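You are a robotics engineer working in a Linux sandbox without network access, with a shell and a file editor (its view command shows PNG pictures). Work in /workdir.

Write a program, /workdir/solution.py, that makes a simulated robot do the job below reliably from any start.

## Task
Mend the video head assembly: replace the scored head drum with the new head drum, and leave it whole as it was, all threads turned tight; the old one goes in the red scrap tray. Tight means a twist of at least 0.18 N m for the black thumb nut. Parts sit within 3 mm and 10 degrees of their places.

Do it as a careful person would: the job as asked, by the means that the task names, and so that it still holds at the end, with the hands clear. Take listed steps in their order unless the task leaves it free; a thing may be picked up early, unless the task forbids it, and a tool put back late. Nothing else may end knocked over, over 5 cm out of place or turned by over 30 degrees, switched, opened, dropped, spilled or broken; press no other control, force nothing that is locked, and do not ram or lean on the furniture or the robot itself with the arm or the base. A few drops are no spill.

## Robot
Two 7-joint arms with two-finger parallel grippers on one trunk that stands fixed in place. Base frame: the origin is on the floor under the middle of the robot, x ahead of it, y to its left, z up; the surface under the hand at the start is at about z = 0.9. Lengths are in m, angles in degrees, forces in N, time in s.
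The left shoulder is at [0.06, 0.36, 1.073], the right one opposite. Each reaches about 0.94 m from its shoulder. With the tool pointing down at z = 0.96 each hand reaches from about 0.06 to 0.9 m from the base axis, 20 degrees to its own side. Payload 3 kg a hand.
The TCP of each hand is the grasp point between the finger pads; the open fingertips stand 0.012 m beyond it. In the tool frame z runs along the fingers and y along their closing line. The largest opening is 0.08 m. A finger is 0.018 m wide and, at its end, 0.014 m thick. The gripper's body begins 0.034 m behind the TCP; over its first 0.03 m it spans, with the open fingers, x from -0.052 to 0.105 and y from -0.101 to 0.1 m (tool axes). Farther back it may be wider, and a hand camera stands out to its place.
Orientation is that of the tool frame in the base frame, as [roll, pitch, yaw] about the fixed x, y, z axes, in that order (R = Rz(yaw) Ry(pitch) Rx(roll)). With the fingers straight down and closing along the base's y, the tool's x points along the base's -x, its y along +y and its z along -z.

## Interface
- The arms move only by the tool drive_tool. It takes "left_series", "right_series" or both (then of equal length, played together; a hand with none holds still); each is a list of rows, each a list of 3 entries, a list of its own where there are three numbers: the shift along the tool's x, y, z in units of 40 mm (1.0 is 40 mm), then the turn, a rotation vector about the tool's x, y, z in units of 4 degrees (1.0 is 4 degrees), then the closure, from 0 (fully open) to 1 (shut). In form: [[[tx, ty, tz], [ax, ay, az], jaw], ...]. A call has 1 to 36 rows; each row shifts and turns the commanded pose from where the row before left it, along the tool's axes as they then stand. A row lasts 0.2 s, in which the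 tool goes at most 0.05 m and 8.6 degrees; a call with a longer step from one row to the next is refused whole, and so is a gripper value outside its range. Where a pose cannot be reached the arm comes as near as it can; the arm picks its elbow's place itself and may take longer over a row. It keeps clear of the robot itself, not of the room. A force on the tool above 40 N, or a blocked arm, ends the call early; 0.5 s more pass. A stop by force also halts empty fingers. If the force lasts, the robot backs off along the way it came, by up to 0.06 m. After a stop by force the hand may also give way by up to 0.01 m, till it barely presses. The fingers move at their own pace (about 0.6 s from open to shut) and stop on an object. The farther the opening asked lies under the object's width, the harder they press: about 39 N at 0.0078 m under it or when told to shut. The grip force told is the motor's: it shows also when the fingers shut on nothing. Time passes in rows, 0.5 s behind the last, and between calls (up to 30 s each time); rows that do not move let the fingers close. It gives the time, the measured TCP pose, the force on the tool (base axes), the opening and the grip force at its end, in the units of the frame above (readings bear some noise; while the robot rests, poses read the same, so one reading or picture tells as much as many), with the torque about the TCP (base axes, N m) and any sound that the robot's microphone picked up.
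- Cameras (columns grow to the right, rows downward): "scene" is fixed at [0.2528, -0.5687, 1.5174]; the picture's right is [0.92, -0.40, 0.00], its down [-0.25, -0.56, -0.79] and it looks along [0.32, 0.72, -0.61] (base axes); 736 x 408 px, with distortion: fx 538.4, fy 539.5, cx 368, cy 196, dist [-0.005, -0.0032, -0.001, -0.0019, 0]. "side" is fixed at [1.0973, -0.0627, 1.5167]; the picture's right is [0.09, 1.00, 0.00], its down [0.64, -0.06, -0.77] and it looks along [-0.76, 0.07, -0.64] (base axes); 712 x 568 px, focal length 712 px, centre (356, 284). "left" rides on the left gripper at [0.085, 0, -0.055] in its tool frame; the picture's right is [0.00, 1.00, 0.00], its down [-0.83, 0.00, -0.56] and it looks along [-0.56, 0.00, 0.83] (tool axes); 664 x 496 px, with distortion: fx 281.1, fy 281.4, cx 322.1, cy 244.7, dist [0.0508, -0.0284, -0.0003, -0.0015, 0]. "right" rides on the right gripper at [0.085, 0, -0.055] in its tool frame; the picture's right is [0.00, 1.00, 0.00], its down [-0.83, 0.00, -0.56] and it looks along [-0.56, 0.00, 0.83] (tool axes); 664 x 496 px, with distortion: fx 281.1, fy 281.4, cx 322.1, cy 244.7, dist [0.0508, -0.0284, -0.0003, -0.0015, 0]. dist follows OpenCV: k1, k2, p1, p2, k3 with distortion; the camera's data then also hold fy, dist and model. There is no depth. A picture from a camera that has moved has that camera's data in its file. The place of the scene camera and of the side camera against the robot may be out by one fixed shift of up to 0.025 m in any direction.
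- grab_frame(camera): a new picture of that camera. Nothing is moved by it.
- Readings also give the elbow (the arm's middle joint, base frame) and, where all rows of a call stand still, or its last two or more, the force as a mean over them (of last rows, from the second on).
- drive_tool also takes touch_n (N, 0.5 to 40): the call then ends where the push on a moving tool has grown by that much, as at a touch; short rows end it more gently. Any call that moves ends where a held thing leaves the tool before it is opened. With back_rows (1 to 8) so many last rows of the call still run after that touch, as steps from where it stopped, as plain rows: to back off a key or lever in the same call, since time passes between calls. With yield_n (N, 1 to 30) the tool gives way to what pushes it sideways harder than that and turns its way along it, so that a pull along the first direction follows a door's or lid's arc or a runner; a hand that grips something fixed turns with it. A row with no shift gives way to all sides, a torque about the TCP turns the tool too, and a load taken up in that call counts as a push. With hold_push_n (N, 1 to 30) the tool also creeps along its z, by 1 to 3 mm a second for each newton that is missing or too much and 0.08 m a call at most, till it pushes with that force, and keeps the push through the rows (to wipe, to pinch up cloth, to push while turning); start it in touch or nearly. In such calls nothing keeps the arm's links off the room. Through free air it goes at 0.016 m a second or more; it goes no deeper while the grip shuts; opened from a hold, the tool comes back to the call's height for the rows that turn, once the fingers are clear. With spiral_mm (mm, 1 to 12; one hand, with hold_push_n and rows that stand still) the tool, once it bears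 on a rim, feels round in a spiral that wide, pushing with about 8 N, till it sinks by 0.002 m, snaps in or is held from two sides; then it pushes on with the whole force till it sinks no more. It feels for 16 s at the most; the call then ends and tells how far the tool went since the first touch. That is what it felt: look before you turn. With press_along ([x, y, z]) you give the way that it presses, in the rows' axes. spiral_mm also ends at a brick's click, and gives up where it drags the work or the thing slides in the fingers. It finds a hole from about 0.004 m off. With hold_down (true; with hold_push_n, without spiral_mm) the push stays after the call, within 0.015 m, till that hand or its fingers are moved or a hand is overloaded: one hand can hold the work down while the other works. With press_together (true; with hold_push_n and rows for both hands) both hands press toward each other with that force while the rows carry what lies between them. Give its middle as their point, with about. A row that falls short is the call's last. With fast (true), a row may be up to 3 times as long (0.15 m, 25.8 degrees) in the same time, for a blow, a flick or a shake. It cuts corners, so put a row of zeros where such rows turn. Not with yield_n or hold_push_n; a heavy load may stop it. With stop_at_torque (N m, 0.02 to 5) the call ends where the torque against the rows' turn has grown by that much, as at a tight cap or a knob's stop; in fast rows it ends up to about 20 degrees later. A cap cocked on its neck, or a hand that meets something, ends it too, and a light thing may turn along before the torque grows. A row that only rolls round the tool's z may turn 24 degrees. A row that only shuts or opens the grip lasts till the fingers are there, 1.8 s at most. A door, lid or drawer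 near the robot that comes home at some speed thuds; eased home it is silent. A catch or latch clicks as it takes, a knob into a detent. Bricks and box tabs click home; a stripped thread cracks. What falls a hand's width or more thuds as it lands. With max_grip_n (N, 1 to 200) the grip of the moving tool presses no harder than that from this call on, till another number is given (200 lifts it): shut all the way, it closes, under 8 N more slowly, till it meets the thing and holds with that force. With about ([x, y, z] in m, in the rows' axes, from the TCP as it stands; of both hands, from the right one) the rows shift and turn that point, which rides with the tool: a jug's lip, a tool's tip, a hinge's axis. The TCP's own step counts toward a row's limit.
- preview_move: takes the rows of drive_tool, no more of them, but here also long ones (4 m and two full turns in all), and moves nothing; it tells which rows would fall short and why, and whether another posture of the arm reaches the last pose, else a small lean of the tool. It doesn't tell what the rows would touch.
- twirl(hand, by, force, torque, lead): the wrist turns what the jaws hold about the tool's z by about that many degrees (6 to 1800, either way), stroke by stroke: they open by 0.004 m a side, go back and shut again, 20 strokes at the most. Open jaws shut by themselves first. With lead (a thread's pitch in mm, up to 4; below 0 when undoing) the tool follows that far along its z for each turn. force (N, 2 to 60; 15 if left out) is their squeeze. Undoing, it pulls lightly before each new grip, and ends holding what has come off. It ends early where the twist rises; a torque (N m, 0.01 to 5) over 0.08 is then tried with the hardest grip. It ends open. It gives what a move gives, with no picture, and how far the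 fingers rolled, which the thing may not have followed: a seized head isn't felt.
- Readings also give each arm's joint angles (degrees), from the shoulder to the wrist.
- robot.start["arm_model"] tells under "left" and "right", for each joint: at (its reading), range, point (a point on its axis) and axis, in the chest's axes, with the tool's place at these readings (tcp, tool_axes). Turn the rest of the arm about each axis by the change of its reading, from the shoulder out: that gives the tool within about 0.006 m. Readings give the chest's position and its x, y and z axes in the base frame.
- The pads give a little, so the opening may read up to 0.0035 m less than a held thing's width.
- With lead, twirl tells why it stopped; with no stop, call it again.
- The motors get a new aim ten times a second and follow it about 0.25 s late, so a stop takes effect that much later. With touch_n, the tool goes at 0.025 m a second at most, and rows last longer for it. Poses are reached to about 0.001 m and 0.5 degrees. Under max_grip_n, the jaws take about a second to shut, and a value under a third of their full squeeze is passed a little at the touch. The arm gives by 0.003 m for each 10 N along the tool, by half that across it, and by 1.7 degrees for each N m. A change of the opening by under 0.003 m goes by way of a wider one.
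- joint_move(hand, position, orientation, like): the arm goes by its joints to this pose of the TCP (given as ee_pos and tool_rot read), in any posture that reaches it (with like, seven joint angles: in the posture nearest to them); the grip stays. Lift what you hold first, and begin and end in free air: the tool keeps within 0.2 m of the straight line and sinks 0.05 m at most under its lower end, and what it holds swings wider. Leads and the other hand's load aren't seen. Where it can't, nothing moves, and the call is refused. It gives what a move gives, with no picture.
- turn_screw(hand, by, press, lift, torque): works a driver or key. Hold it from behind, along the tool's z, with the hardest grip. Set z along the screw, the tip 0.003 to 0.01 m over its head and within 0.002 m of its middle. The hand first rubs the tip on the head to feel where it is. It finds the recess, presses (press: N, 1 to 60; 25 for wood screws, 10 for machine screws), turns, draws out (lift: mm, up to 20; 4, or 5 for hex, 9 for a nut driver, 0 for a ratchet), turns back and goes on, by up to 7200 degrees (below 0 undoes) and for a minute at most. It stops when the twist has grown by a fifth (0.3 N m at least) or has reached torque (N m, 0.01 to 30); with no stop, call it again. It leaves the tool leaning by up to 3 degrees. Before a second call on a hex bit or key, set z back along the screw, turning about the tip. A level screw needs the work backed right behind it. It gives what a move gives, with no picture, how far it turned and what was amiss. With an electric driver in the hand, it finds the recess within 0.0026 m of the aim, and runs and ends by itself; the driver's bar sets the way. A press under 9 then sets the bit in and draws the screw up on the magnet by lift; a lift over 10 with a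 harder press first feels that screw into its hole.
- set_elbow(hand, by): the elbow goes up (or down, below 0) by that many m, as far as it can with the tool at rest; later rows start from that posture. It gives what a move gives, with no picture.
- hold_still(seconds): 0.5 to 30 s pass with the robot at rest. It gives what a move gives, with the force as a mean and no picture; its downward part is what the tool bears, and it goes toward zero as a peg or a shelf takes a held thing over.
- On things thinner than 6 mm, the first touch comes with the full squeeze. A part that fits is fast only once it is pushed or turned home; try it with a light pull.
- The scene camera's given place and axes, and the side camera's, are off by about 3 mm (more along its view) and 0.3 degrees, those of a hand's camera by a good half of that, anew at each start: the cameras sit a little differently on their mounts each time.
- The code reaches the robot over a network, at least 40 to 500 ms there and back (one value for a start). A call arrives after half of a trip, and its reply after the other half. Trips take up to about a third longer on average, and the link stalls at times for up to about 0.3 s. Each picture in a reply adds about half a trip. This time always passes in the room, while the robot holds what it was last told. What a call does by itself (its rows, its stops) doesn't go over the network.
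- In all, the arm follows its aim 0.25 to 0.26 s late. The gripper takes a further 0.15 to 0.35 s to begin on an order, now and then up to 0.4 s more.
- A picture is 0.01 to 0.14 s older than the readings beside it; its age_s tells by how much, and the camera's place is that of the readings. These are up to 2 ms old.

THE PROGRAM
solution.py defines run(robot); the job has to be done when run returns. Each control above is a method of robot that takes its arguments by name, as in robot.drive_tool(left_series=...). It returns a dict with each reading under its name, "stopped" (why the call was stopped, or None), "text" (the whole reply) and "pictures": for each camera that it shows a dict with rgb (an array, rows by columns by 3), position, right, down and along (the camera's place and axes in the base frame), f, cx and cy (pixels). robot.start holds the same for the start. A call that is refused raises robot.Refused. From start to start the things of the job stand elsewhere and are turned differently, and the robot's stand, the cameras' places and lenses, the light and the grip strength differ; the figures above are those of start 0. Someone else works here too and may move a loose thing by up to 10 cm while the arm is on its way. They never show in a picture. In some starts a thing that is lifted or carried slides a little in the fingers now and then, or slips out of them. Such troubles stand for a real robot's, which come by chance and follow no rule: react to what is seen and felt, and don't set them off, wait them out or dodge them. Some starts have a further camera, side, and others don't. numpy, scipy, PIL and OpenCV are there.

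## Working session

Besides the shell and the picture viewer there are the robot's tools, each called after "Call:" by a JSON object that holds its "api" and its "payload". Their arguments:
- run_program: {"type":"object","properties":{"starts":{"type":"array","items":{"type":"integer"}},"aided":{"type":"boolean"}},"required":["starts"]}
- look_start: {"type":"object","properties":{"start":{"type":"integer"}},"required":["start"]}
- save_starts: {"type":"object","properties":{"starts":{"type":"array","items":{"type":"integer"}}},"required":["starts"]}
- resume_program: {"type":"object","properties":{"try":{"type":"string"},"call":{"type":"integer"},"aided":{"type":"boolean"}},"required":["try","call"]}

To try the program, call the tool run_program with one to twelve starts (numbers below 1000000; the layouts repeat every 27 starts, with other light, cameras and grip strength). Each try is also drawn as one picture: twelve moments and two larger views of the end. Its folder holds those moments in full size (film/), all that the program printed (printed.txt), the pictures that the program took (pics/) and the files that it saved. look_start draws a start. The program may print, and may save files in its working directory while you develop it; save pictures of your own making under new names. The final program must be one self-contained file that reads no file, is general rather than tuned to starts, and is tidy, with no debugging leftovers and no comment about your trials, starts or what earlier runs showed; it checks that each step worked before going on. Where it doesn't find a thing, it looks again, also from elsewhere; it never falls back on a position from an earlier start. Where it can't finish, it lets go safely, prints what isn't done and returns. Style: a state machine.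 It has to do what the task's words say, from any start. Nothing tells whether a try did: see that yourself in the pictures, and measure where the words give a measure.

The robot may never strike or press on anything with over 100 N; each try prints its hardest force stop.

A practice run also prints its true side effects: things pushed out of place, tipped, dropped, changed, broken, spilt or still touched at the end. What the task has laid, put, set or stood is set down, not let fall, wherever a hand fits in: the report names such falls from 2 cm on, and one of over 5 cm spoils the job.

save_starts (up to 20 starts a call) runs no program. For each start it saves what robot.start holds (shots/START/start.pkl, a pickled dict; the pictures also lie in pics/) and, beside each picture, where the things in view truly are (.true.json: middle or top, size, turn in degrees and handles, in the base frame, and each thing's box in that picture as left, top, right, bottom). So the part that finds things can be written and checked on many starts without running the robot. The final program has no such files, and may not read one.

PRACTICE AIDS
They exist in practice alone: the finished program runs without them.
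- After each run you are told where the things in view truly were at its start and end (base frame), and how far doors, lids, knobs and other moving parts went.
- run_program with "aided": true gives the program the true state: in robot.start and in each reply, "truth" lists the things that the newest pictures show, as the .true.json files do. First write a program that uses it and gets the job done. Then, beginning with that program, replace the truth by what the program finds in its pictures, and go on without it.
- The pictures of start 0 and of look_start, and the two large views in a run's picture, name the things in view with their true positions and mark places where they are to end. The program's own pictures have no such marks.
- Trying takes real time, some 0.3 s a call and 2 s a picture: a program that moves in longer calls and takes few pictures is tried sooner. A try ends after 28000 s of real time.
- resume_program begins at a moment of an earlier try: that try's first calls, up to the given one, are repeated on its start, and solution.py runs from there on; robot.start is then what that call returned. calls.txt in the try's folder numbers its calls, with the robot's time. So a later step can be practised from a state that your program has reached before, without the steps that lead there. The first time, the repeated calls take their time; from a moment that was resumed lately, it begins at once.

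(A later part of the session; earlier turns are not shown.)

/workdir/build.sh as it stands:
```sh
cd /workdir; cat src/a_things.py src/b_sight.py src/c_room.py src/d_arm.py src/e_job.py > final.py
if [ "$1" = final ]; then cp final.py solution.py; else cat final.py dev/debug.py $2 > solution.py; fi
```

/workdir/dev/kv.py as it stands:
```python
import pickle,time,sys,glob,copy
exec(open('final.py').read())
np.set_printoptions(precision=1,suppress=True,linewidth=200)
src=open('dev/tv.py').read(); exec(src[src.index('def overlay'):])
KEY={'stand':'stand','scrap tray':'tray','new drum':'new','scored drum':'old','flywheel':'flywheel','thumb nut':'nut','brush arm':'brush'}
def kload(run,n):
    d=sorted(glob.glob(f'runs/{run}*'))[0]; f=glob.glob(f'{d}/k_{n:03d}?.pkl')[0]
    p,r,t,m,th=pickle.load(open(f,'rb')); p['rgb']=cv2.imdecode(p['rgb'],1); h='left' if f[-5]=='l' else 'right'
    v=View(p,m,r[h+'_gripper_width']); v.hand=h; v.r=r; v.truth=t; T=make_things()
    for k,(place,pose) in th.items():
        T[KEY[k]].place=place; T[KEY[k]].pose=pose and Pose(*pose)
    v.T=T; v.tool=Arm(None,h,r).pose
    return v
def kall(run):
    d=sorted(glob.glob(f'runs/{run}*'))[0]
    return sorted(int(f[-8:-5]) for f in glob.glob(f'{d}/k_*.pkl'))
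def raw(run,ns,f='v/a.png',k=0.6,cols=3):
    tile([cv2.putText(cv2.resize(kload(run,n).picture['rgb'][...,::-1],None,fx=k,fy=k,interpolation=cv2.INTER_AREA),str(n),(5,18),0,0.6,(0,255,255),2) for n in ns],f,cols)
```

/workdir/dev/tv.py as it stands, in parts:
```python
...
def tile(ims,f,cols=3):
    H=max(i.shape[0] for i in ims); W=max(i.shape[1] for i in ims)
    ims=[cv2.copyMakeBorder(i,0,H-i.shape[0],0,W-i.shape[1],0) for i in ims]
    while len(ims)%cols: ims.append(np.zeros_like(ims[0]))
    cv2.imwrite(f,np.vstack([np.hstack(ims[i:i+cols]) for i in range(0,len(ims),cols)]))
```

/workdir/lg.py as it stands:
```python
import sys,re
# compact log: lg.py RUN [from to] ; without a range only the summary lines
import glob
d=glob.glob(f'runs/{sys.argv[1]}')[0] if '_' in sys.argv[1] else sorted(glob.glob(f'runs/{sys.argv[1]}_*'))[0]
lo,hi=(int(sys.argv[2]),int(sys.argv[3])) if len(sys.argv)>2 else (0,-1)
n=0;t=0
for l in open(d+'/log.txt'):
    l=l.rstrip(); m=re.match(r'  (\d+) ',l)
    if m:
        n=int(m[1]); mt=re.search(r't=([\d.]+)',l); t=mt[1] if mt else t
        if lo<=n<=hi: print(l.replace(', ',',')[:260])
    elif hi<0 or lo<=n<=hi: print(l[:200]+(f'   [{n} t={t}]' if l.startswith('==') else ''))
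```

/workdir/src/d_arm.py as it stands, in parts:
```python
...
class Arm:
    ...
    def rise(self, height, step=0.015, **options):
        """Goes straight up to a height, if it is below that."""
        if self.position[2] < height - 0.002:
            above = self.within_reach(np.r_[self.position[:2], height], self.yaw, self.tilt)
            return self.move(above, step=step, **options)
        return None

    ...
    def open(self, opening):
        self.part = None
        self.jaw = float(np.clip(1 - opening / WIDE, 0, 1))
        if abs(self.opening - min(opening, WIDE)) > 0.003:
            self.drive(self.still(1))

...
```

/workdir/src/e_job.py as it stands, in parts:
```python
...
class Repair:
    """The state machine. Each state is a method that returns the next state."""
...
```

```bash
cd /workdir; cat > dev/t11.py <<'E'
exec(open('dev/kv.py').read())
ims=[]
for run,n in (('016_start24',27),('016_start24',214),('016_start4',25),('016_start4',243),('016_start5',24),('016_start5',197),('016_start6',24),('016_start6',225),('016_start4',218),('016_start6',237)):
    try: v=kload(run,n)
    except IndexError: print('no',run,n); continue
    ims.append(cv2.resize(v.picture['rgb'][90:470,200:450,::-1],None,fx=1.1,fy=1.1))
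tile(ims,'v/a.png',5)
E
python3 dev/t11.py; python3 lg.py 016_start6 148 163 | cut -c1-260;  python3 lg.py 016_start6 205 211 | cut -c1-260
```

```text
  148 t=453.8 drive right=4 p=[0.6515,-0.1279,0.9608] r=[-180.0,0.1,-37.2] F=[0.1,-0.6,-0.3] w=0.0246
== install thumb nut   [148 t=453.8]
  149 t=454.9 drive right=1 p=[0.6515,-0.1279,0.9764] r=[-179.9,0.1,-37.2] F=[0.5,-0.6,-0.9] w=0.0246
  150 t=457.4 drive right=8 p=[0.7806,-0.0676,1.0372] r=[-180.0,-0.1,-72.8] F=[0.4,0.2,-0.4] w=0.0246
  151 look right
  HOLD False thumb nut believed err=[-0.2  1.   1.1] yaw=170.3 lean=0.1/0 last 0.92/52 err=[-0.6  1.1 -0.4] yaw=170.2 lean=1.4/0
  LOC stand 0.95/586 err=[-0.4 -0.4  0. ] yaw=0.3 lean=0.0/0
  GOAL right [781.8 -67.  993.1] yaw=107 tilt=-0 cost=2.03
  152 t=459.7 drive right=2 p=[0.7825,-0.0673,1.0107] r=[-180.0,-0.1,-72.8] F=[0.3,0.3,0.0] w=0.0246
  153 t=460.8 drive right=1 p=[0.7812,-0.0663,1.0113] r=[-180.0,-0.1,-72.7] F=[-0.1,-0.7,-0.4] w=0.0246
  154 t=462.0 drive right=1 p=[0.7822,-0.0674,1.0106] r=[179.9,-0.1,-72.8] F=[0.6,0.4,-0.2] w=0.0246
  155 t=463.1 drive right=1 p=[0.7816,-0.0664,1.0115] r=[-180.0,-0.1,-72.8] F=[-0.3,0.1,-1.0] w=0.0246
  156 t=465.0 drive right=6 touch=3 p=[0.7821,-0.0662,1.0057] r=[179.9,0.0,-72.8] F=[0.3,1.0,-0.1] w=0.0246 stopped in row 5 (right hand): the force on the tool changed by as much as was asked; the commanded pose now lies on the row's line,as far along as the 
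  157 t=469.3 drive right=10 hold_=5 spira=4 p=[0.7822,-0.0657,1.0007] r=[-179.8,0.3,-73.2] F=[1.7,-0.2,0.8] w=0.0246 the right tool went since the first touch: [0.0,0.0,0.0] | stopped in row 10 (right hand): it sank and bears again,or is held from two sides; 
  158 t=472.2 drive right=10 hold_=6 p=[0.7822,-0.0657,1.0007] r=[-179.7,0.3,-73.2] F=[0.4,-0.3,5.6] w=0.0246
  159 t=538.2 twirl by=1080.0 lead=1.25 force=20 torqu=0.3 p=[0.7823,-0.067,0.9972] r=[179.1,-0.1,106.2] F=[-0.7,-0.4,0.0] w=0.0388 fingers rolled: 1080.0 | strokes: 7
  160 t=602.0 twirl by=1080.0 lead=1.25 force=20 torqu=0.3 p=[0.7824,-0.0672,0.9941] r=[179.6,0.5,95.5] F=[0.5,0.2,-0.4] w=0.0388 fingers rolled: 910.0 | strokes: 6
  161 t=673.2 twirl by=1080.0 lead=1.25 force=20 torqu=0.3 p=[0.7823,-0.0671,0.9938] r=[179.4,0.3,94.9] F=[-0.4,0.0,0.1] w=0.0393 fingers rolled: 900.0 | strokes: 6
  162 t=743.5 twirl by=1007.9202081438475 lead=1.25 force=20 torqu=0.3 p=[0.7825,-0.0674,0.9934] r=[179.3,0.6,94.0] F=[-0.5,0.2,0.6] w=0.0403 fingers rolled: 900.0 | strokes: 6
  163 t=815.3 twirl by=892.7202081438281 lead=1.25 force=20 torqu=0.3 p=[0.7826,-0.0684,0.9923] r=[179.7,1.3,101.0] F=[0.2,0.0,0.1] w=0.0404 fingers rolled: 893.0 | strokes: 6
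  205 t=1064.7 drive right=6 touch=3 p=[0.7821,-0.0666,1.0057] r=[179.5,-0.3,-92.8] F=[0.1,1.8,-0.9] w=0.0245 stopped in row 6 (right hand): the force on the tool changed by as much as was asked; the commanded pose now lies on the row's line,as far along as th
  206 t=1070.0 drive right=10 hold_=5 spira=4 p=[0.7822,-0.0667,1.0007] r=[179.5,-0.3,-92.8] F=[-2.3,-0.2,-0.4] w=0.0246 the right tool went since the first touch: [0.0,0.0,-0.0001] | stopped in row 10 (right hand): it sank and bears again,or is held from two 
  207 t=1073.0 drive right=10 hold_=6 p=[0.7822,-0.0667,1.0006] r=[179.6,-0.3,-92.8] F=[-5.6,-2.9,5.7] w=0.0246
  208 t=1138.9 twirl by=1080.0 lead=1.25 force=20 torqu=0.3 p=[0.7815,-0.0687,0.9978] r=[-179.8,-0.6,96.5] F=[-0.1,-0.9,-0.3] w=0.0388 fingers rolled: 1070.0 | strokes: 7
  209 t=1203.0 twirl by=1080.0 lead=1.25 force=20 torqu=0.3 p=[0.7807,-0.0676,0.9944] r=[179.9,-0.5,96.6] F=[-1.0,-0.8,-0.6] w=0.0388 fingers rolled: 900.0 | strokes: 6
  210 t=1240.8 twirl by=1080.0 lead=1.25 force=20 torqu=0.3 p=[0.7822,-0.0674,0.9933] r=[179.8,0.5,-155.9] F=[-0.1,0.3,0.2] w=0.0383 fingers rolled: 246.0 | strokes: 4 | stopped: the twist at the wrist rose to the torque asked for
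  211 t=1242.7 drive right=4 p=[0.7816,-0.0679,1.0342] r=[179.8,0.5,-155.9] F=[0.3,-0.3,-0.3] w=0.0366
== confirm thumb nut   [211 t=1242.7]
```

View /workdir/v/a.png

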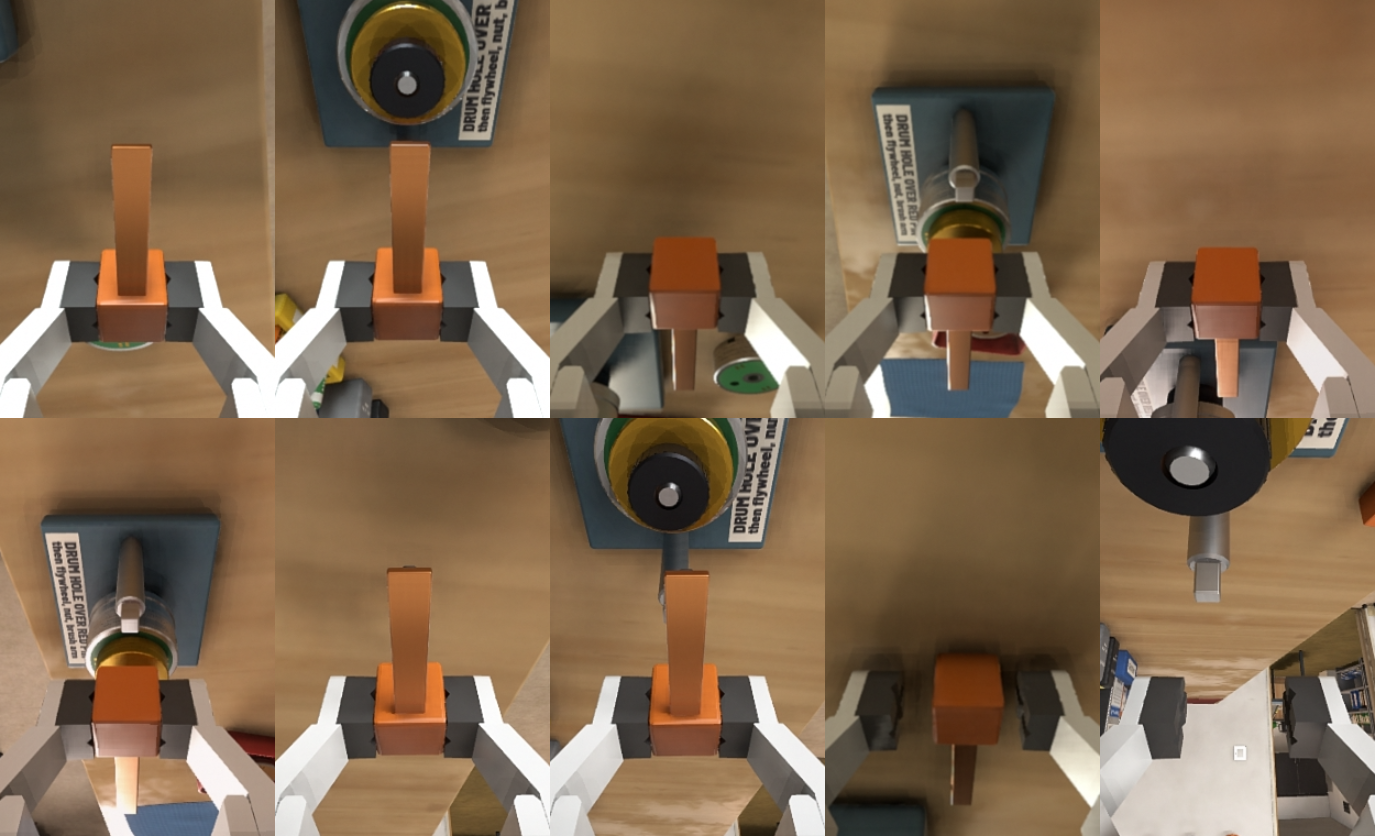

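```bash
cd /workdir; python3 lg.py 016_start6 164 182 | grep -E "twirl|LOC|max_g|==" | cut -c1-220; for s in 4 5 24; do grep "twirl by=[0-9]" runs/016_start$s/log.txt | cut -c1-250 | sed 's/lead=1.25 force=20 torqu=0.3//; s/, /,/g'; done; grep -h HOLD runs/016_*/log.txt | grep -v brush | cut -c1-150; grep -ho "heard: [a-z ,]*" runs/016_*/log.txt | sort | uniq -c
```

```text
== take_off thumb nut   [165 t=818.6]
  LOC stand 0.92/640 err=[-0.7 -1.   0. ] yaw=-0.3 lean=0.0/0
  172 t=829.3 drive right=1 max_g=30 p=[0.7824,-0.068,0.994] r=[-179.8,0.2,107.4] F=[1.0,-1.5,0.7] w=0.0247
  173 t=892.8 twirl by=-1080.0 lead=-1.25 force=30 p=[0.7827,-0.0669,0.9973] r=[179.6,0.3,38.1] F=[1.5,0.8,0.7] w=0.0386 fingers rolled: -831.0 | strokes: 6
  174 t=958.0 twirl by=-1080.0 lead=-1.25 force=30 p=[0.7826,-0.0668,1.0005] r=[179.5,0.3,38.8] F=[0.1,-0.4,0.4] w=0.0388 fingers rolled: -720.0 | strokes: 5
  175 t=1019.9 twirl by=-1080.0 lead=-1.25 force=30 p=[0.7819,-0.0673,1.0073] r=[179.1,-0.1,38.9] F=[-0.3,-0.1,-0.3] w=0.0246 fingers rolled: -720.0 | strokes: 5 | stopped: it has come off its thread and is still held
  176 t=1021.0 drive right=1 max_g=30 p=[0.7819,-0.0673,1.0073] r=[179.1,-0.1,38.9] F=[0.8,-0.1,-1.2] w=0.0246
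== park thumb nut   [177 t=1022.7]
  207 t=589.8 twirl by=1080.0  p=[0.7435,0.0604,0.998] r=[179.6,-0.8,-43.5] F=[-0.2,0.1,-0.5] w=0.0386 fingers rolled: 1020.0 | strokes: 7
  208 t=652.1 twirl by=1080.0  p=[0.7433,0.0604,0.9947] r=[179.2,-0.7,-44.4] F=[-0.1,-0.1,0.1] w=0.0386 fingers rolled: 900.0 | strokes: 6
  209 t=702.1 twirl by=1036.5800342058833  p=[0.7432,0.0602,0.9947] r=[179.7,-0.2,-8.1] F=[0.4,0.6,1.0] w=0.0393 fingers rolled: 501.0 | strokes: 5 | stopped: the twist at the wrist rose to the torque asked for
  174 t=610.4 twirl by=1080.0  p=[0.6795,0.1928,0.9973] r=[-179.2,0.7,54.6] F=[-0.4,-0.1,-0.4] w=0.0388 fingers rolled: 1080.0 | strokes: 7
  175 t=675.0 twirl by=1080.0  p=[0.6795,0.193,0.9949] r=[179.4,0.5,-55.2] F=[0.2,0.3,0.1] w=0.0388 fingers rolled: 1010.0 | strokes: 7
  176 t=748.5 twirl by=1080.0  p=[0.6791,0.1929,0.9954] r=[-179.2,-0.3,83.9] F=[0.7,0.4,0.5] w=0.0388 fingers rolled: 631.0 | strokes: 8
  177 t=777.6 twirl by=1080.0  p=[0.6785,0.1919,0.9953] r=[-179.6,-0.6,84.4] F=[-1.2,0.8,-0.1] w=0.0387 fingers rolled: 170.0 | strokes: 4 | stopped: the twist at the wrist rose to the torque asked for
  195 t=558.1 twirl by=1080.0  p=[0.7553,-0.1314,0.998] r=[179.5,0.0,94.4] F=[0.5,-0.1,0.6] w=0.0402 fingers rolled: 1070.0 | strokes: 7
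  196 t=621.0 twirl by=1080.0  p=[0.7553,-0.1314,0.9954] r=[180.0,0.2,93.8] F=[0.3,-0.1,-0.3] w=0.0399 fingers rolled: 900.0 | strokes: 6
  197 t=687.6 twirl by=1080.0  p=[0.7548,-0.1307,0.9947] r=[180.0,-0.2,94.2] F=[-0.4,0.3,1.2] w=0.0388 fingers rolled: 900.0 | strokes: 6
  198 t=749.2 twirl by=980.7014572987605  p=[0.7549,-0.1317,0.9951] r=[-180.0,-0.2,-91.7] F=[-0.8,0.7,0.0] w=0.0386 fingers rolled: 544.0 | strokes: 6 | stopped: the twist at the wrist rose to the torque asked for
  HOLD False thumb nut believed err=[-0.3  0.2  0.2] yaw=-0.3 lean=0.4/1 last 0.94/49 err=[-0.5  1.4 -0.1] yaw=-0.3 lean=1.2/1
  HOLD False flywheel believed err=[-0.3 -0.4 -0.3] yaw=0.5 lean=0.0/0 last 0.92/100 err=[ 0.4 -0.5 -0.5] yaw=0.5 lean=0.4/0
  HOLD False scored drum believed err=[-0.5  0.7  0.3] yaw=-0.6 lean=0.3/0 last 0.99/155 err=[-0.   0.   0.6] yaw=-0.6 lean=0.4/0
  HOLD True new drum believed err=[0.1 0.1 1.8] yaw=-3.1 lean=0.0/0 last 1.00/149 err=[0.1 0.1 1.8] yaw=-3.1 lean=0.0/0
  HOLD False new drum believed err=[0.6 0.5 0.5] yaw=0.2 lean=0.0/0 last 1.00/155 err=[0.2 0.1 0.2] yaw=0.2 lean=0.2/0
  HOLD False flywheel believed err=[-0.3  0.3 -0.5] yaw=0.3 lean=0.4/0 last 0.85/100 err=[-0.3 -0.  -0.1] yaw=0.3 lean=0.8/0
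  HOLD False thumb nut believed err=[-0.1 -0.2  0. ] yaw=0.0 lean=0.4/0 last 0.92/52 err=[ 0.3  1.7 -0.4] yaw=0.1 lean=1.7/0
  HOLD True thumb nut believed err=[ 0.3  2.8 -1.5] yaw=-169.6 lean=0.6/1 last 0.92/52 err=[ 0.3  2.8 -1.5] yaw=-169.6 lean=0.6/1
  HOLD False flywheel believed err=[-0.8 -0.8  0.5] yaw=-0.3 lean=0.1/0 last 0.93/103 err=[-0.5  0.7  0.3] yaw=-0.3 lean=0.2/0
  HOLD False scored drum believed err=[-1.5 -1.5 -0.5] yaw=0.0 lean=0.4/1 last 0.95/155 err=[-0.3  0.2  0. ] yaw=0.0 lean=0.7/1
  HOLD False scored drum believed err=[-1.4  1.6 -0.4] yaw=0.3 lean=0.4/0 last 1.00/155 err=[-0.4  0.2  0.9] yaw=0.3 lean=0.1/0
  HOLD False new drum believed err=[-0.7 -0.9  0.5] yaw=-0.3 lean=0.2/0 last 1.00/155 err=[-1.1  0.4 -0. ] yaw=-0.3 lean=0.2/0
  HOLD False new drum believed err=[-0.9 -1.1 -0.1] yaw=-0.0 lean=0.1/0 last 1.00/155 err=[-1.2 -0.3  0.5] yaw=-0.0 lean=0.2/0
  HOLD False flywheel believed err=[ 0.2 -0.6  0. ] yaw=-0.1 lean=0.7/1 last 0.00/99 err=[ 4.   8.3 -4.1] yaw=2.2 lean=24.3/1
  HOLD False thumb nut believed err=[-0.2 -2.  -0.1] yaw=-170.3 lean=0.2/0 last 0.00/46 err=[ 0.3  7.6 -4.4] yaw=-169.5 lean=23.9/0
  HOLD True thumb nut believed err=[ 0.1  1.9 -0.5] yaw=0.3 lean=1.6/1 last 0.91/45 err=[ 0.1  1.9 -0.5] yaw=0.3 lean=1.6/1
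  HOLD False flywheel believed err=[ 0.3 -0.4 -0.7] yaw=-0.2 lean=0.1/0 last 0.97/97 err=[0.3 0.1 1. ] yaw=-0.2 lean=0.5/0
  HOLD False scored drum believed err=[-0.1  0.1 -0. ] yaw=-0.0 lean=0.4/0 last 0.99/143 err=[-0.5  0.6  0.7] yaw=-0.1 lean=0.4/0
  HOLD False scored drum believed err=[ 1.3  0.6 -0.7] yaw=-1.4 lean=0.2/0 last 0.98/148 err=[-0.1  0.3  0.6] yaw=-1.4 lean=0.3/0
  HOLD False new drum believed err=[0.4 0.5 0.4] yaw=0.5 lean=0.3/0 last 1.00/143 err=[0.6 0.9 0.5] yaw=0.5 lean=0.4/0
  HOLD False flywheel believed err=[0.6 1.1 0. ] yaw=-0.2 lean=0.1/0 last 0.96/95 err=[0.2 0.6 0.4] yaw=-0.2 lean=0.3/0
  HOLD False thumb nut believed err=[0.9 1.  0.2] yaw=-0.5 lean=0.5/1 last 0.96/45 err=[ 1.6  1.7 -0.8] yaw=-0.5 lean=1.2/1
  HOLD False thumb nut believed err=[ 0.   0.9 -0.6] yaw=170.8 lean=0.4/2 last 0.00/50 err=[ 9.5 -0.3 -4.9] yaw=168.2 lean=23.8/2
  HOLD False flywheel believed err=[-0.3 -0.5 -0.9] yaw=0.1 lean=0.4/0 last 0.85/95 err=[-0.8 -0.1 -0.2] yaw=0.1 lean=0.7/0
  HOLD False scored drum believed err=[-0.1  0.9 -1. ] yaw=0.6 lean=0.4/0 last 0.99/155 err=[-0.7  0.7  0.1] yaw=0.6 lean=0.4/0
  HOLD False new drum believed err=[-0.9  0.   0.7] yaw=5.2 lean=0.4/0 last 1.00/155 err=[-1.  -0.2  0.4] yaw=5.2 lean=0.3/0
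  HOLD False flywheel believed err=[-0.8  0.9  0.5] yaw=0.6 lean=0.4/0 last 0.98/95 err=[-0.4  0.3  0.9] yaw=0.6 lean=0.5/0
  HOLD False thumb nut believed err=[-0.2  1.   1.1] yaw=170.3 lean=0.1/0 last 0.92/52 err=[-0.6  1.1 -0.4] yaw=170.2 lean=1.4/0
  HOLD False thumb nut believed err=[ 0.4 -0.2  1.6] yaw=-160.7 lean=0.5/1 last 0.00/51 err=[10.  -1.2 -2.6] yaw=-161.5 lean=24.1/1
  HOLD False thumb nut believed err=[0.5 1.5 0.1] yaw=-160.1 lean=0.1/0 last 0.92/52 err=[ 0.3  1.  -0.9] yaw=-160.1 lean=1.0/0
      4 heard: pop
      2 heard: snap 
```

```bash
cd /workdir; cat > solution.py <<'E'
import numpy as np
def run(robot):
    H='right'
    def go(rows,**k):
        r=robot.drive_tool(**{H+'_series':rows},**k); return r
    def row(a,j): return [[0,0,0],[0,0,a/4],j]
    def show(tag,r): print(tag,'yaw',r[H+'_tool_rot'][2],'j7',r[H+'_joint angles'][6],'T',r[H+'_ft_torque'],'F',r[H+'_wrist_force'],'w',r[H+'_gripper_width'],'g',r[H+'_grip_force'],(r['stopped'] or '')[:30],r.get('heard',''))
    print([k for k in robot.start if 'left' not in k])
    show('start',robot.start)
    show('shut20',go([row(0,1)],max_grip_n=20))
    for n in range(4): show('  +6',go([row(3,1)]*2+[row(0,1)]*2))
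    show('shut max',go([row(0,1)]*5,max_grip_n=200))
    for n in range(8):
        r=go([row(3,1)]*2+[row(0,1)]*2,stop_at_torque=0.3); show('  +6',r)
        if abs(r[H+'_ft_torque'][2])>0.33: break
    show('open',go([row(0,0.55)]*5))
    show('shut max',go([row(0,1)]*8))
    for n in range(9): show('  -2',go([row(-2,1)]+[row(0,1)]*2))
E
```

```text
(no output)
```

Call:
{"api": "resume_program", "payload": {"try": "016_start6", "call": 161}}

```text
start 6: the program ran to its end; ended at 529 s after 25 calls; force stops 0; side effects: none; picture: runs/017_start6/film.png
truly, at the start (base frame, m): video head stand middle [0.783, -0.065, 0.946], turned -83.0 degrees; new head drum middle [0.646, -0.039, 0.908], turned 177.0 degrees; brass flywheel disc middle [0.783, -0.067, 0.972], turned -83.0 degrees; black thumb nut middle [0.783, -0.067, 0.985], turned -83.0 degrees; orange brush arm middle [0.78, -0.039, 0.991], turned -83.0 degrees; scored head drum middle [0.783, -0.067, 0.958], turned -83.0 degrees; red scrap tray top [0.727, -0.243, 0.904], turned -89.0 degrees; rechargeable cell middle [0.913, 0.24, 0.93], turned -90.0 degrees; rechargeable cell middle [0.913, 0.19, 0.93], turned -90.0 degrees; rechargeable cell middle [0.913, 0.14, 0.93], turned -90.0 degrees; camera battery middle [0.92, 0.33, 0.936], turned -90.0 degrees; rechargeable cell middle [0.947, 0.24, 0.93], turned -90.0 degrees; rechargeable cell middle [0.947, 0.19, 0.93], turned -90.0 degrees; cell block middle [0.93, 0.19, 0.912], turned -90.0 degrees; camera battery middle [0.92, 0.4, 0.936], turned -90.0 degrees; red scrap tray middle [0.727, -0.243, 0.912], turned -89.0 degrees
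truly, at the end (base frame, m): video head stand middle [0.782, -0.064, 0.946], turned -83.0 degrees; new head drum middle [0.783, -0.068, 0.958], turned -87.0 degrees; brass flywheel disc middle [0.783, -0.068, 0.972], turned -83.0 degrees; black thumb nut middle [0.622, -0.09, 0.907], turned -35.0 degrees; orange brush arm middle [0.639, 0.072, 0.91], turned 164.0 degrees; scored head drum middle [0.722, -0.243, 0.912], turned -94.0 degrees; red scrap tray top [0.727, -0.243, 0.904], turned -89.0 degrees; lens cap middle [0.95, -0.12, 0.984], turned 0.0 degrees; camera lens middle [0.95, -0.12, 0.937], turned 0.0 degrees; cell tester test key middle [0.917, 0.04, 0.921], slid to -0.0 (shut 0.0, open 0.002); red scrap tray middle [0.727, -0.243, 0.912], turned -89.0 degrees; cell tester middle [0.95, 0.04, 0.918], turned -90.0 degrees; polarising filter middle [0.92, -0.23, 0.903], turned 0.0 degrees; rechargeable cell middle [0.913, 0.14, 0.93], turned -90.0 degrees; rechargeable cell middle [0.913, 0.19, 0.93], turned -90.0 degrees; cell block middle [0.93, 0.19, 0.912], turned -90.0 degrees
truly, parts that move: media drawer slides from 0 (shut) to 360 (open) mm: 0 at the start, 0 to 0 on the way, 0 at the end; cell tester test key slides from 0 (shut) to 2 (open) mm: -0 at the start, -0 to -0 on the way, -0 at the end; tape drawer slides from 0 (shut) to 360 (open) mm: 0 at the start, 0 to 0 on the way, 0 at the end; parcel scale tare button slides from 0 (shut) to 2 (open) mm: -0 at the start, -0 to -0 on the way, -0 at the end
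['stopped', 'text', 'time_s', 'right_ee_pos', 'right_tool_rot', 'right_wrist_force', 'right_mean force', 'right_ft_torque', 'right_gripper_width', 'right_grip_force', 'right_joint angles', 'right_elbow', 'chest position', 'chest axes', 'fingers rolled', 'strokes', 'pictures', 'arm_model']
start yaw -75.7 j7 -77.8 T [0.01, 0.03, -0.01] F [-0.1, 0.1, 0.3] w 0.0 g 17.1 the jaws are shut, and hold no 
shut20 yaw -75.7 j7 -77.8 T [0.02, -0.01, -0.01] F [-0.1, -0.4, -0.3] w 0.0 g 16.2  
  +6 yaw -81.7 j7 -72.0 T [-0.02, 0.02, 0.01] F [-0.3, -0.4, -0.7] w 0.0 g 17.5  
  +6 yaw -87.8 j7 -66.2 T [0.02, -0.01, -0.03] F [-0.6, -0.2, -0.6] w 0.0 g 17.3  
  +6 yaw -93.5 j7 -60.7 T [0.01, -0.01, -0.01] F [-0.3, 0.9, -0.4] w 0.0 g 16.9  
  +6 yaw -99.8 j7 -54.7 T [-0.04, -0.01, -0.01] F [-0.7, -0.6, 0.3] w 0.0 g 16.1  
shut max yaw -99.8 j7 -54.7 T [0.0, 0.0, 0.01] F [-0.2, 0.2, -0.9] w 0.0 g 16.6  
  +6 yaw -105.8 j7 -48.8 T [0.02, -0.01, -0.02] F [-0.5, -0.1, 0.4] w 0.0 g 17.1  
  +6 yaw -111.5 j7 -43.4 T [-0.01, 0.01, 0.01] F [0.8, -0.4, -0.3] w 0.0 g 16.6  
  +6 yaw -117.7 j7 -37.4 T [-0.02, 0.0, -0.02] F [-0.1, -0.2, 0.1] w 0.0 g 16.6  
  +6 yaw -123.5 j7 -31.8 T [0.04, 0.02, -0.01] F [1.1, 0.1, 0.3] w 0.0 g 16.8  
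  +6 yaw -129.7 j7 -25.8 T [-0.01, 0.01, -0.02] F [-0.5, -0.6, -0.5] w 0.0 g 16.7  
  +6 yaw -135.5 j7 -20.1 T [0.0, 0.0, 0.0] F [0.2, 0.3, -0.1] w 0.0 g 16.5  
  +6 yaw -141.8 j7 -14.1 T [-0.01, -0.02, 0.02] F [0.0, -0.1, -0.1] w 0.0 g 16.5  
  +6 yaw -147.6 j7 -8.6 T [-0.01, 0.04, -0.01] F [0.6, 0.1, -0.2] w 0.0 g 17.4  
open yaw -147.6 j7 -8.6 T [0.02, -0.04, -0.01] F [0.8, 0.1, -0.6] w 0.0362 g 0.0  
shut max yaw -147.6 j7 -8.6 T [-0.02, 0.02, 0.01] F [-0.2, 0.1, -0.4] w 0.0 g 33.9  
  -2 yaw -145.7 j7 -10.3 T [-0.04, -0.02, -0.01] F [-0.2, -0.2, 0.4] w 0.0 g 34.0  
  -2 yaw -143.9 j7 -12.1 T [0.04, -0.02, -0.01] F [0.0, -0.2, 0.9] w 0.0 g 33.6  
  -2 yaw -141.6 j7 -14.3 T [0.01, 0.04, 0.0] F [-0.6, -0.4, 0.0] w 0.0 g 34.3  
  -2 yaw -139.8 j7 -16.0 T [-0.02, -0.01, 0.01] F [-1.7, 0.3, -0.6] w 0.0 g 34.2  
  -2 yaw -137.6 j7 -18.2 T [-0.02, 0.01, -0.02] F [0.1, -0.9, 0.4] w 0.0 g 34.1  
  -2 yaw -135.7 j7 -20.0 T [0.01, 0.01, 0.0] F [-0.6, -0.2, 1.0] w 0.0 g 34.1  
  -2 yaw -133.7 j7 -21.9 T [0.01, 0.02, 0.0] F [0.4, 0.1, 0.1] w 0.0 g 34.5  
  -2 yaw -131.8 j7 -23.7 T [-0.01, 0.03, -0.03] F [0.5, -1.3, 0.0] w 0.0 g 33.9  
  -2 yaw -129.6 j7 -25.8 T [0.0, 0.04, 0.0] F [0.8, 0.3, 0.5] w 0.0 g 34.0
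```

```bash
cd /workdir; cat > dev/x1.py <<'E'

Repair.has_slid=lambda s,v:False
def _exp(s):
    a=s.arm; H=a.name
    def go(rows,**k):
        r=s.robot.drive_tool(**{H+'_series':rows},**k); a.readings.update(r); return r
    def row(d,j): return [[0,0,0],[0,0,d/4],j]
    def T(r): return r[H+'_ft_torque'][2]
    def sweep(tag,d,n,lim=9):
        out=[]
        for _ in range(n):
            r=go([row(d,1)]+[row(0,1)]*1); out.append(f"{T(r):.2f}")
            if abs(T(r))>lim: break
        print(tag,'g',r[H+'_grip_force'],'w',r[H+'_gripper_width'],' '.join(out),flush=True)
    def regrip(n):
        go([row(0,0.58)]); go([row(0,1)],max_grip_n=n); go([row(0,1)]*3)
    regrip(200); sweep('undo max',-2,12)
    sweep('undo more',-8,4)
    regrip(20); sweep('tighten 20',4,22,0.4)
    regrip(200); sweep('tighten max',2,14,0.36)
    regrip(200); sweep('undo max',-2,10)
    regrip(200)
    r=go([row(3,1)]*20,stop_at_torque=0.28); print('stop_at',T(r),r['stopped'],r[H+'_tool_rot'])
    regrip(200); sweep('undo max',-2,10)
    go([row(0,0.5)]); a.jaw=0.5; a.part=None; a.rise(1.05)
    raise SystemExit
Repair.unscrew=_exp
_run=run
def run(robot):
    try: _run(robot)
    except SystemExit: pass
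E
sh build.sh debug dev/x1.py
```

```text
(no output)
```

Call:
{"api": "run_program", "payload": {"starts": [6,5]}}

```text
start 6: the program ran to its end; ended at 202 s after 127 calls; force stops 0; side effects: none; picture: runs/018_start6/film.png
truly, at the start (base frame, m): video head stand middle [0.783, -0.065, 0.946], turned -83.0 degrees; new head drum middle [0.646, -0.039, 0.908], turned 177.0 degrees; brass flywheel disc middle [0.783, -0.067, 0.972], turned -83.0 degrees; black thumb nut middle [0.783, -0.067, 0.985], turned -83.0 degrees; orange brush arm middle [0.78, -0.039, 0.991], turned -83.0 degrees; scored head drum middle [0.783, -0.067, 0.958], turned -83.0 degrees; red scrap tray top [0.727, -0.243, 0.904], turned -89.0 degrees; rechargeable cell middle [0.913, 0.24, 0.93], turned -90.0 degrees; rechargeable cell middle [0.913, 0.19, 0.93], turned -90.0 degrees; rechargeable cell middle [0.913, 0.14, 0.93], turned -90.0 degrees; camera battery middle [0.92, 0.33, 0.936], turned -90.0 degrees; rechargeable cell middle [0.947, 0.24, 0.93], turned -90.0 degrees; rechargeable cell middle [0.947, 0.19, 0.93], turned -90.0 degrees; cell block middle [0.93, 0.19, 0.912], turned -90.0 degrees; camera battery middle [0.92, 0.4, 0.936], turned -90.0 degrees; red scrap tray middle [0.727, -0.243, 0.912], turned -89.0 degrees
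truly, at the end (base frame, m): video head stand middle [0.782, -0.065, 0.946], turned -83.0 degrees; new head drum middle [0.646, -0.039, 0.908], turned 177.0 degrees; brass flywheel disc middle [0.783, -0.068, 0.972], turned -83.0 degrees; black thumb nut middle [0.783, -0.068, 0.985], turned -77.0 degrees; orange brush arm middle [0.67, 0.042, 0.91], turned -84.0 degrees; scored head drum middle [0.783, -0.068, 0.958], turned -83.0 degrees; red scrap tray top [0.727, -0.243, 0.904], turned -89.0 degrees; lens cap middle [0.95, -0.12, 0.984], turned 0.0 degrees; camera lens middle [0.95, -0.12, 0.937], turned 0.0 degrees; cell tester test key middle [0.917, 0.04, 0.921], slid to -0.0 (shut 0.0, open 0.002); red scrap tray middle [0.727, -0.243, 0.912], turned -89.0 degrees; cell tester middle [0.95, 0.04, 0.918], turned -90.0 degrees; polarising filter middle [0.92, -0.23, 0.903], turned 0.0 degrees; rechargeable cell middle [0.913, 0.14, 0.93], turned -90.0 degrees; rechargeable cell middle [0.913, 0.19, 0.93], turned -90.0 degrees; cell block middle [0.93, 0.19, 0.912], turned -90.0 degrees
truly, parts that move: media drawer slides from 0 (shut) to 360 (open) mm: 0 at the start, 0 to 0 on the way, 0 at the end; cell tester test key slides from 0 (shut) to 2 (open) mm: -0 at the start, -0 to -0 on the way, -0 at the end
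undo max g 44.0 w 0.025 -0.02 -0.06 -0.02 -0.02 -0.05 -0.03 0.00 -0.01 -0.01 0.01 0.01 0.04
undo more g 43.6 w 0.025 -0.03 0.05 0.02 0.00
tighten 20 g 20.0 w 0.0248 0.02 0.01 0.00 -0.01 0.01 -0.02 -0.01 0.03 0.02 0.03 0.05 0.01 0.06 0.08 0.11 0.11 0.04 0.00 -0.01 0.07 0.13 0.14
tighten max g 43.7 w 0.0248 0.25 0.20 0.17 0.21 0.26 0.33 0.34 0.39
undo max g 43.9 w 0.0242 -0.04 -0.12 -0.20 -0.28 -0.33 -0.23 -0.20 -0.17 -0.14 -0.18
stop_at -0.12 stopped in row 3 (right hand): the torque grew by the amount asked; the commanded pose is now the measured one [-179.8, 0.1, -127.3]
undo max g 43.7 w 0.0244 -0.12 -0.07 -0.07 -0.06 -0.02 -0.06 -0.04 -0.03 -0.04 -0.02

start 5: the program ran to its end; ended at 204 s after 124 calls; force stops 0; side effects: none; picture: runs/018_start5/film.png
truly, at the start (base frame, m): video head stand middle [0.679, 0.196, 0.946], turned -94.0 degrees; new head drum middle [0.671, -0.009, 0.908], turned 36.0 degrees; brass flywheel disc middle [0.679, 0.193, 0.972], turned -94.0 degrees; black thumb nut middle [0.679, 0.193, 0.985], turned -94.0 degrees; orange brush arm middle [0.681, 0.221, 0.991], turned -94.0 degrees; scored head drum middle [0.679, 0.193, 0.958], turned -94.0 degrees; red scrap tray top [0.79, -0.059, 0.904], turned 70.0 degrees; lens cloth middle [0.723, -0.272, 0.9]; red scrap tray middle [0.79, -0.059, 0.912], turned 70.0 degrees; cleaning sponge middle [0.93, -0.2, 0.914], turned -90.0 degrees; polarising filter middle [0.92, -0.08, 0.903], turned 0.0 degrees; lens cap middle [0.95, 0.03, 0.984], turned 0.0 degrees; camera lens middle [0.95, 0.03, 0.937], turned 0.0 degrees; tape drawer middle [0.779, -0.3, 0.775], slid to 0.0 (shut 0.0, open 0.36)
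truly, at the end (base frame, m): video head stand middle [0.679, 0.196, 0.946], turned -94.0 degrees; new head drum middle [0.671, -0.009, 0.908], turned 36.0 degrees; brass flywheel disc middle [0.679, 0.193, 0.972], turned -94.0 degrees; black thumb nut middle [0.679, 0.193, 0.985], turned -89.0 degrees; orange brush arm middle [0.714, 0.344, 0.91], turned -94.0 degrees; scored head drum middle [0.679, 0.193, 0.958], turned -94.0 degrees; red scrap tray top [0.79, -0.059, 0.904], turned 70.0 degrees; cell tester test key middle [0.917, 0.19, 0.921], slid to -0.0 (shut 0.0, open 0.002); rechargeable cell middle [0.913, 0.29, 0.93], turned -90.0 degrees; rechargeable cell middle [0.913, 0.34, 0.93], turned -90.0 degrees; cell tester middle [0.95, 0.19, 0.918], turned -90.0 degrees; red scrap tray middle [0.79, -0.059, 0.912], turned 70.0 degrees; cell block middle [0.93, 0.34, 0.912], turned -90.0 degrees; media drawer middle [0.779, 0.33, 0.775], slid to 0.0 (shut 0.0, open 0.36); lens cap middle [0.95, 0.03, 0.984], turned 0.0 degrees; rechargeable cell middle [0.947, 0.34, 0.93], turned -90.0 degrees
truly, parts that move: tape drawer slides from 0 (shut) to 360 (open) mm: 0 at the start, 0 to 0 on the way, 0 at the end; cell tester test key slides from 0 (shut) to 2 (open) mm: -0 at the start, -0 to -0 on the way, -0 at the end; media drawer slides from 0 (shut) to 360 (open) mm: 0 at the start, 0 to 0 on the way, 0 at the end
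undo max g 31.7 w 0.0247 -0.06 -0.03 -0.02 -0.03 -0.03 -0.04 -0.02 -0.02 0.02 0.01 -0.02 0.01
undo more g 32.4 w 0.0247 -0.01 0.00 0.05 0.00
tighten 20 g 20.8 w 0.0252 -0.06 -0.05 0.03 -0.03 -0.04 0.05 0.00 -0.05 -0.04 0.02 0.02 0.02 0.06 0.05 0.09 0.12 0.15 0.17 0.13 0.17 0.17 0.12
tighten max g 31.9 w 0.0245 0.11 0.18 0.10 0.11 0.07 0.13 0.16 0.16 0.34 0.24 0.40
undo max g 32.1 w 0.0249 -0.15 -0.15 -0.23 -0.20 -0.14 -0.19 -0.11 -0.13 -0.07 -0.12
stop_at -0.09 stopped in row 5 (left hand): the torque grew by the amount asked; the commanded pose is now the measured one [-179.8, 0.0, 41.0]
undo max g 32.3 w 0.0246 -0.18 -0.17 -0.02 -0.07 -0.02 -0.04 -0.05 -0.08 -0.02 -0.03
```

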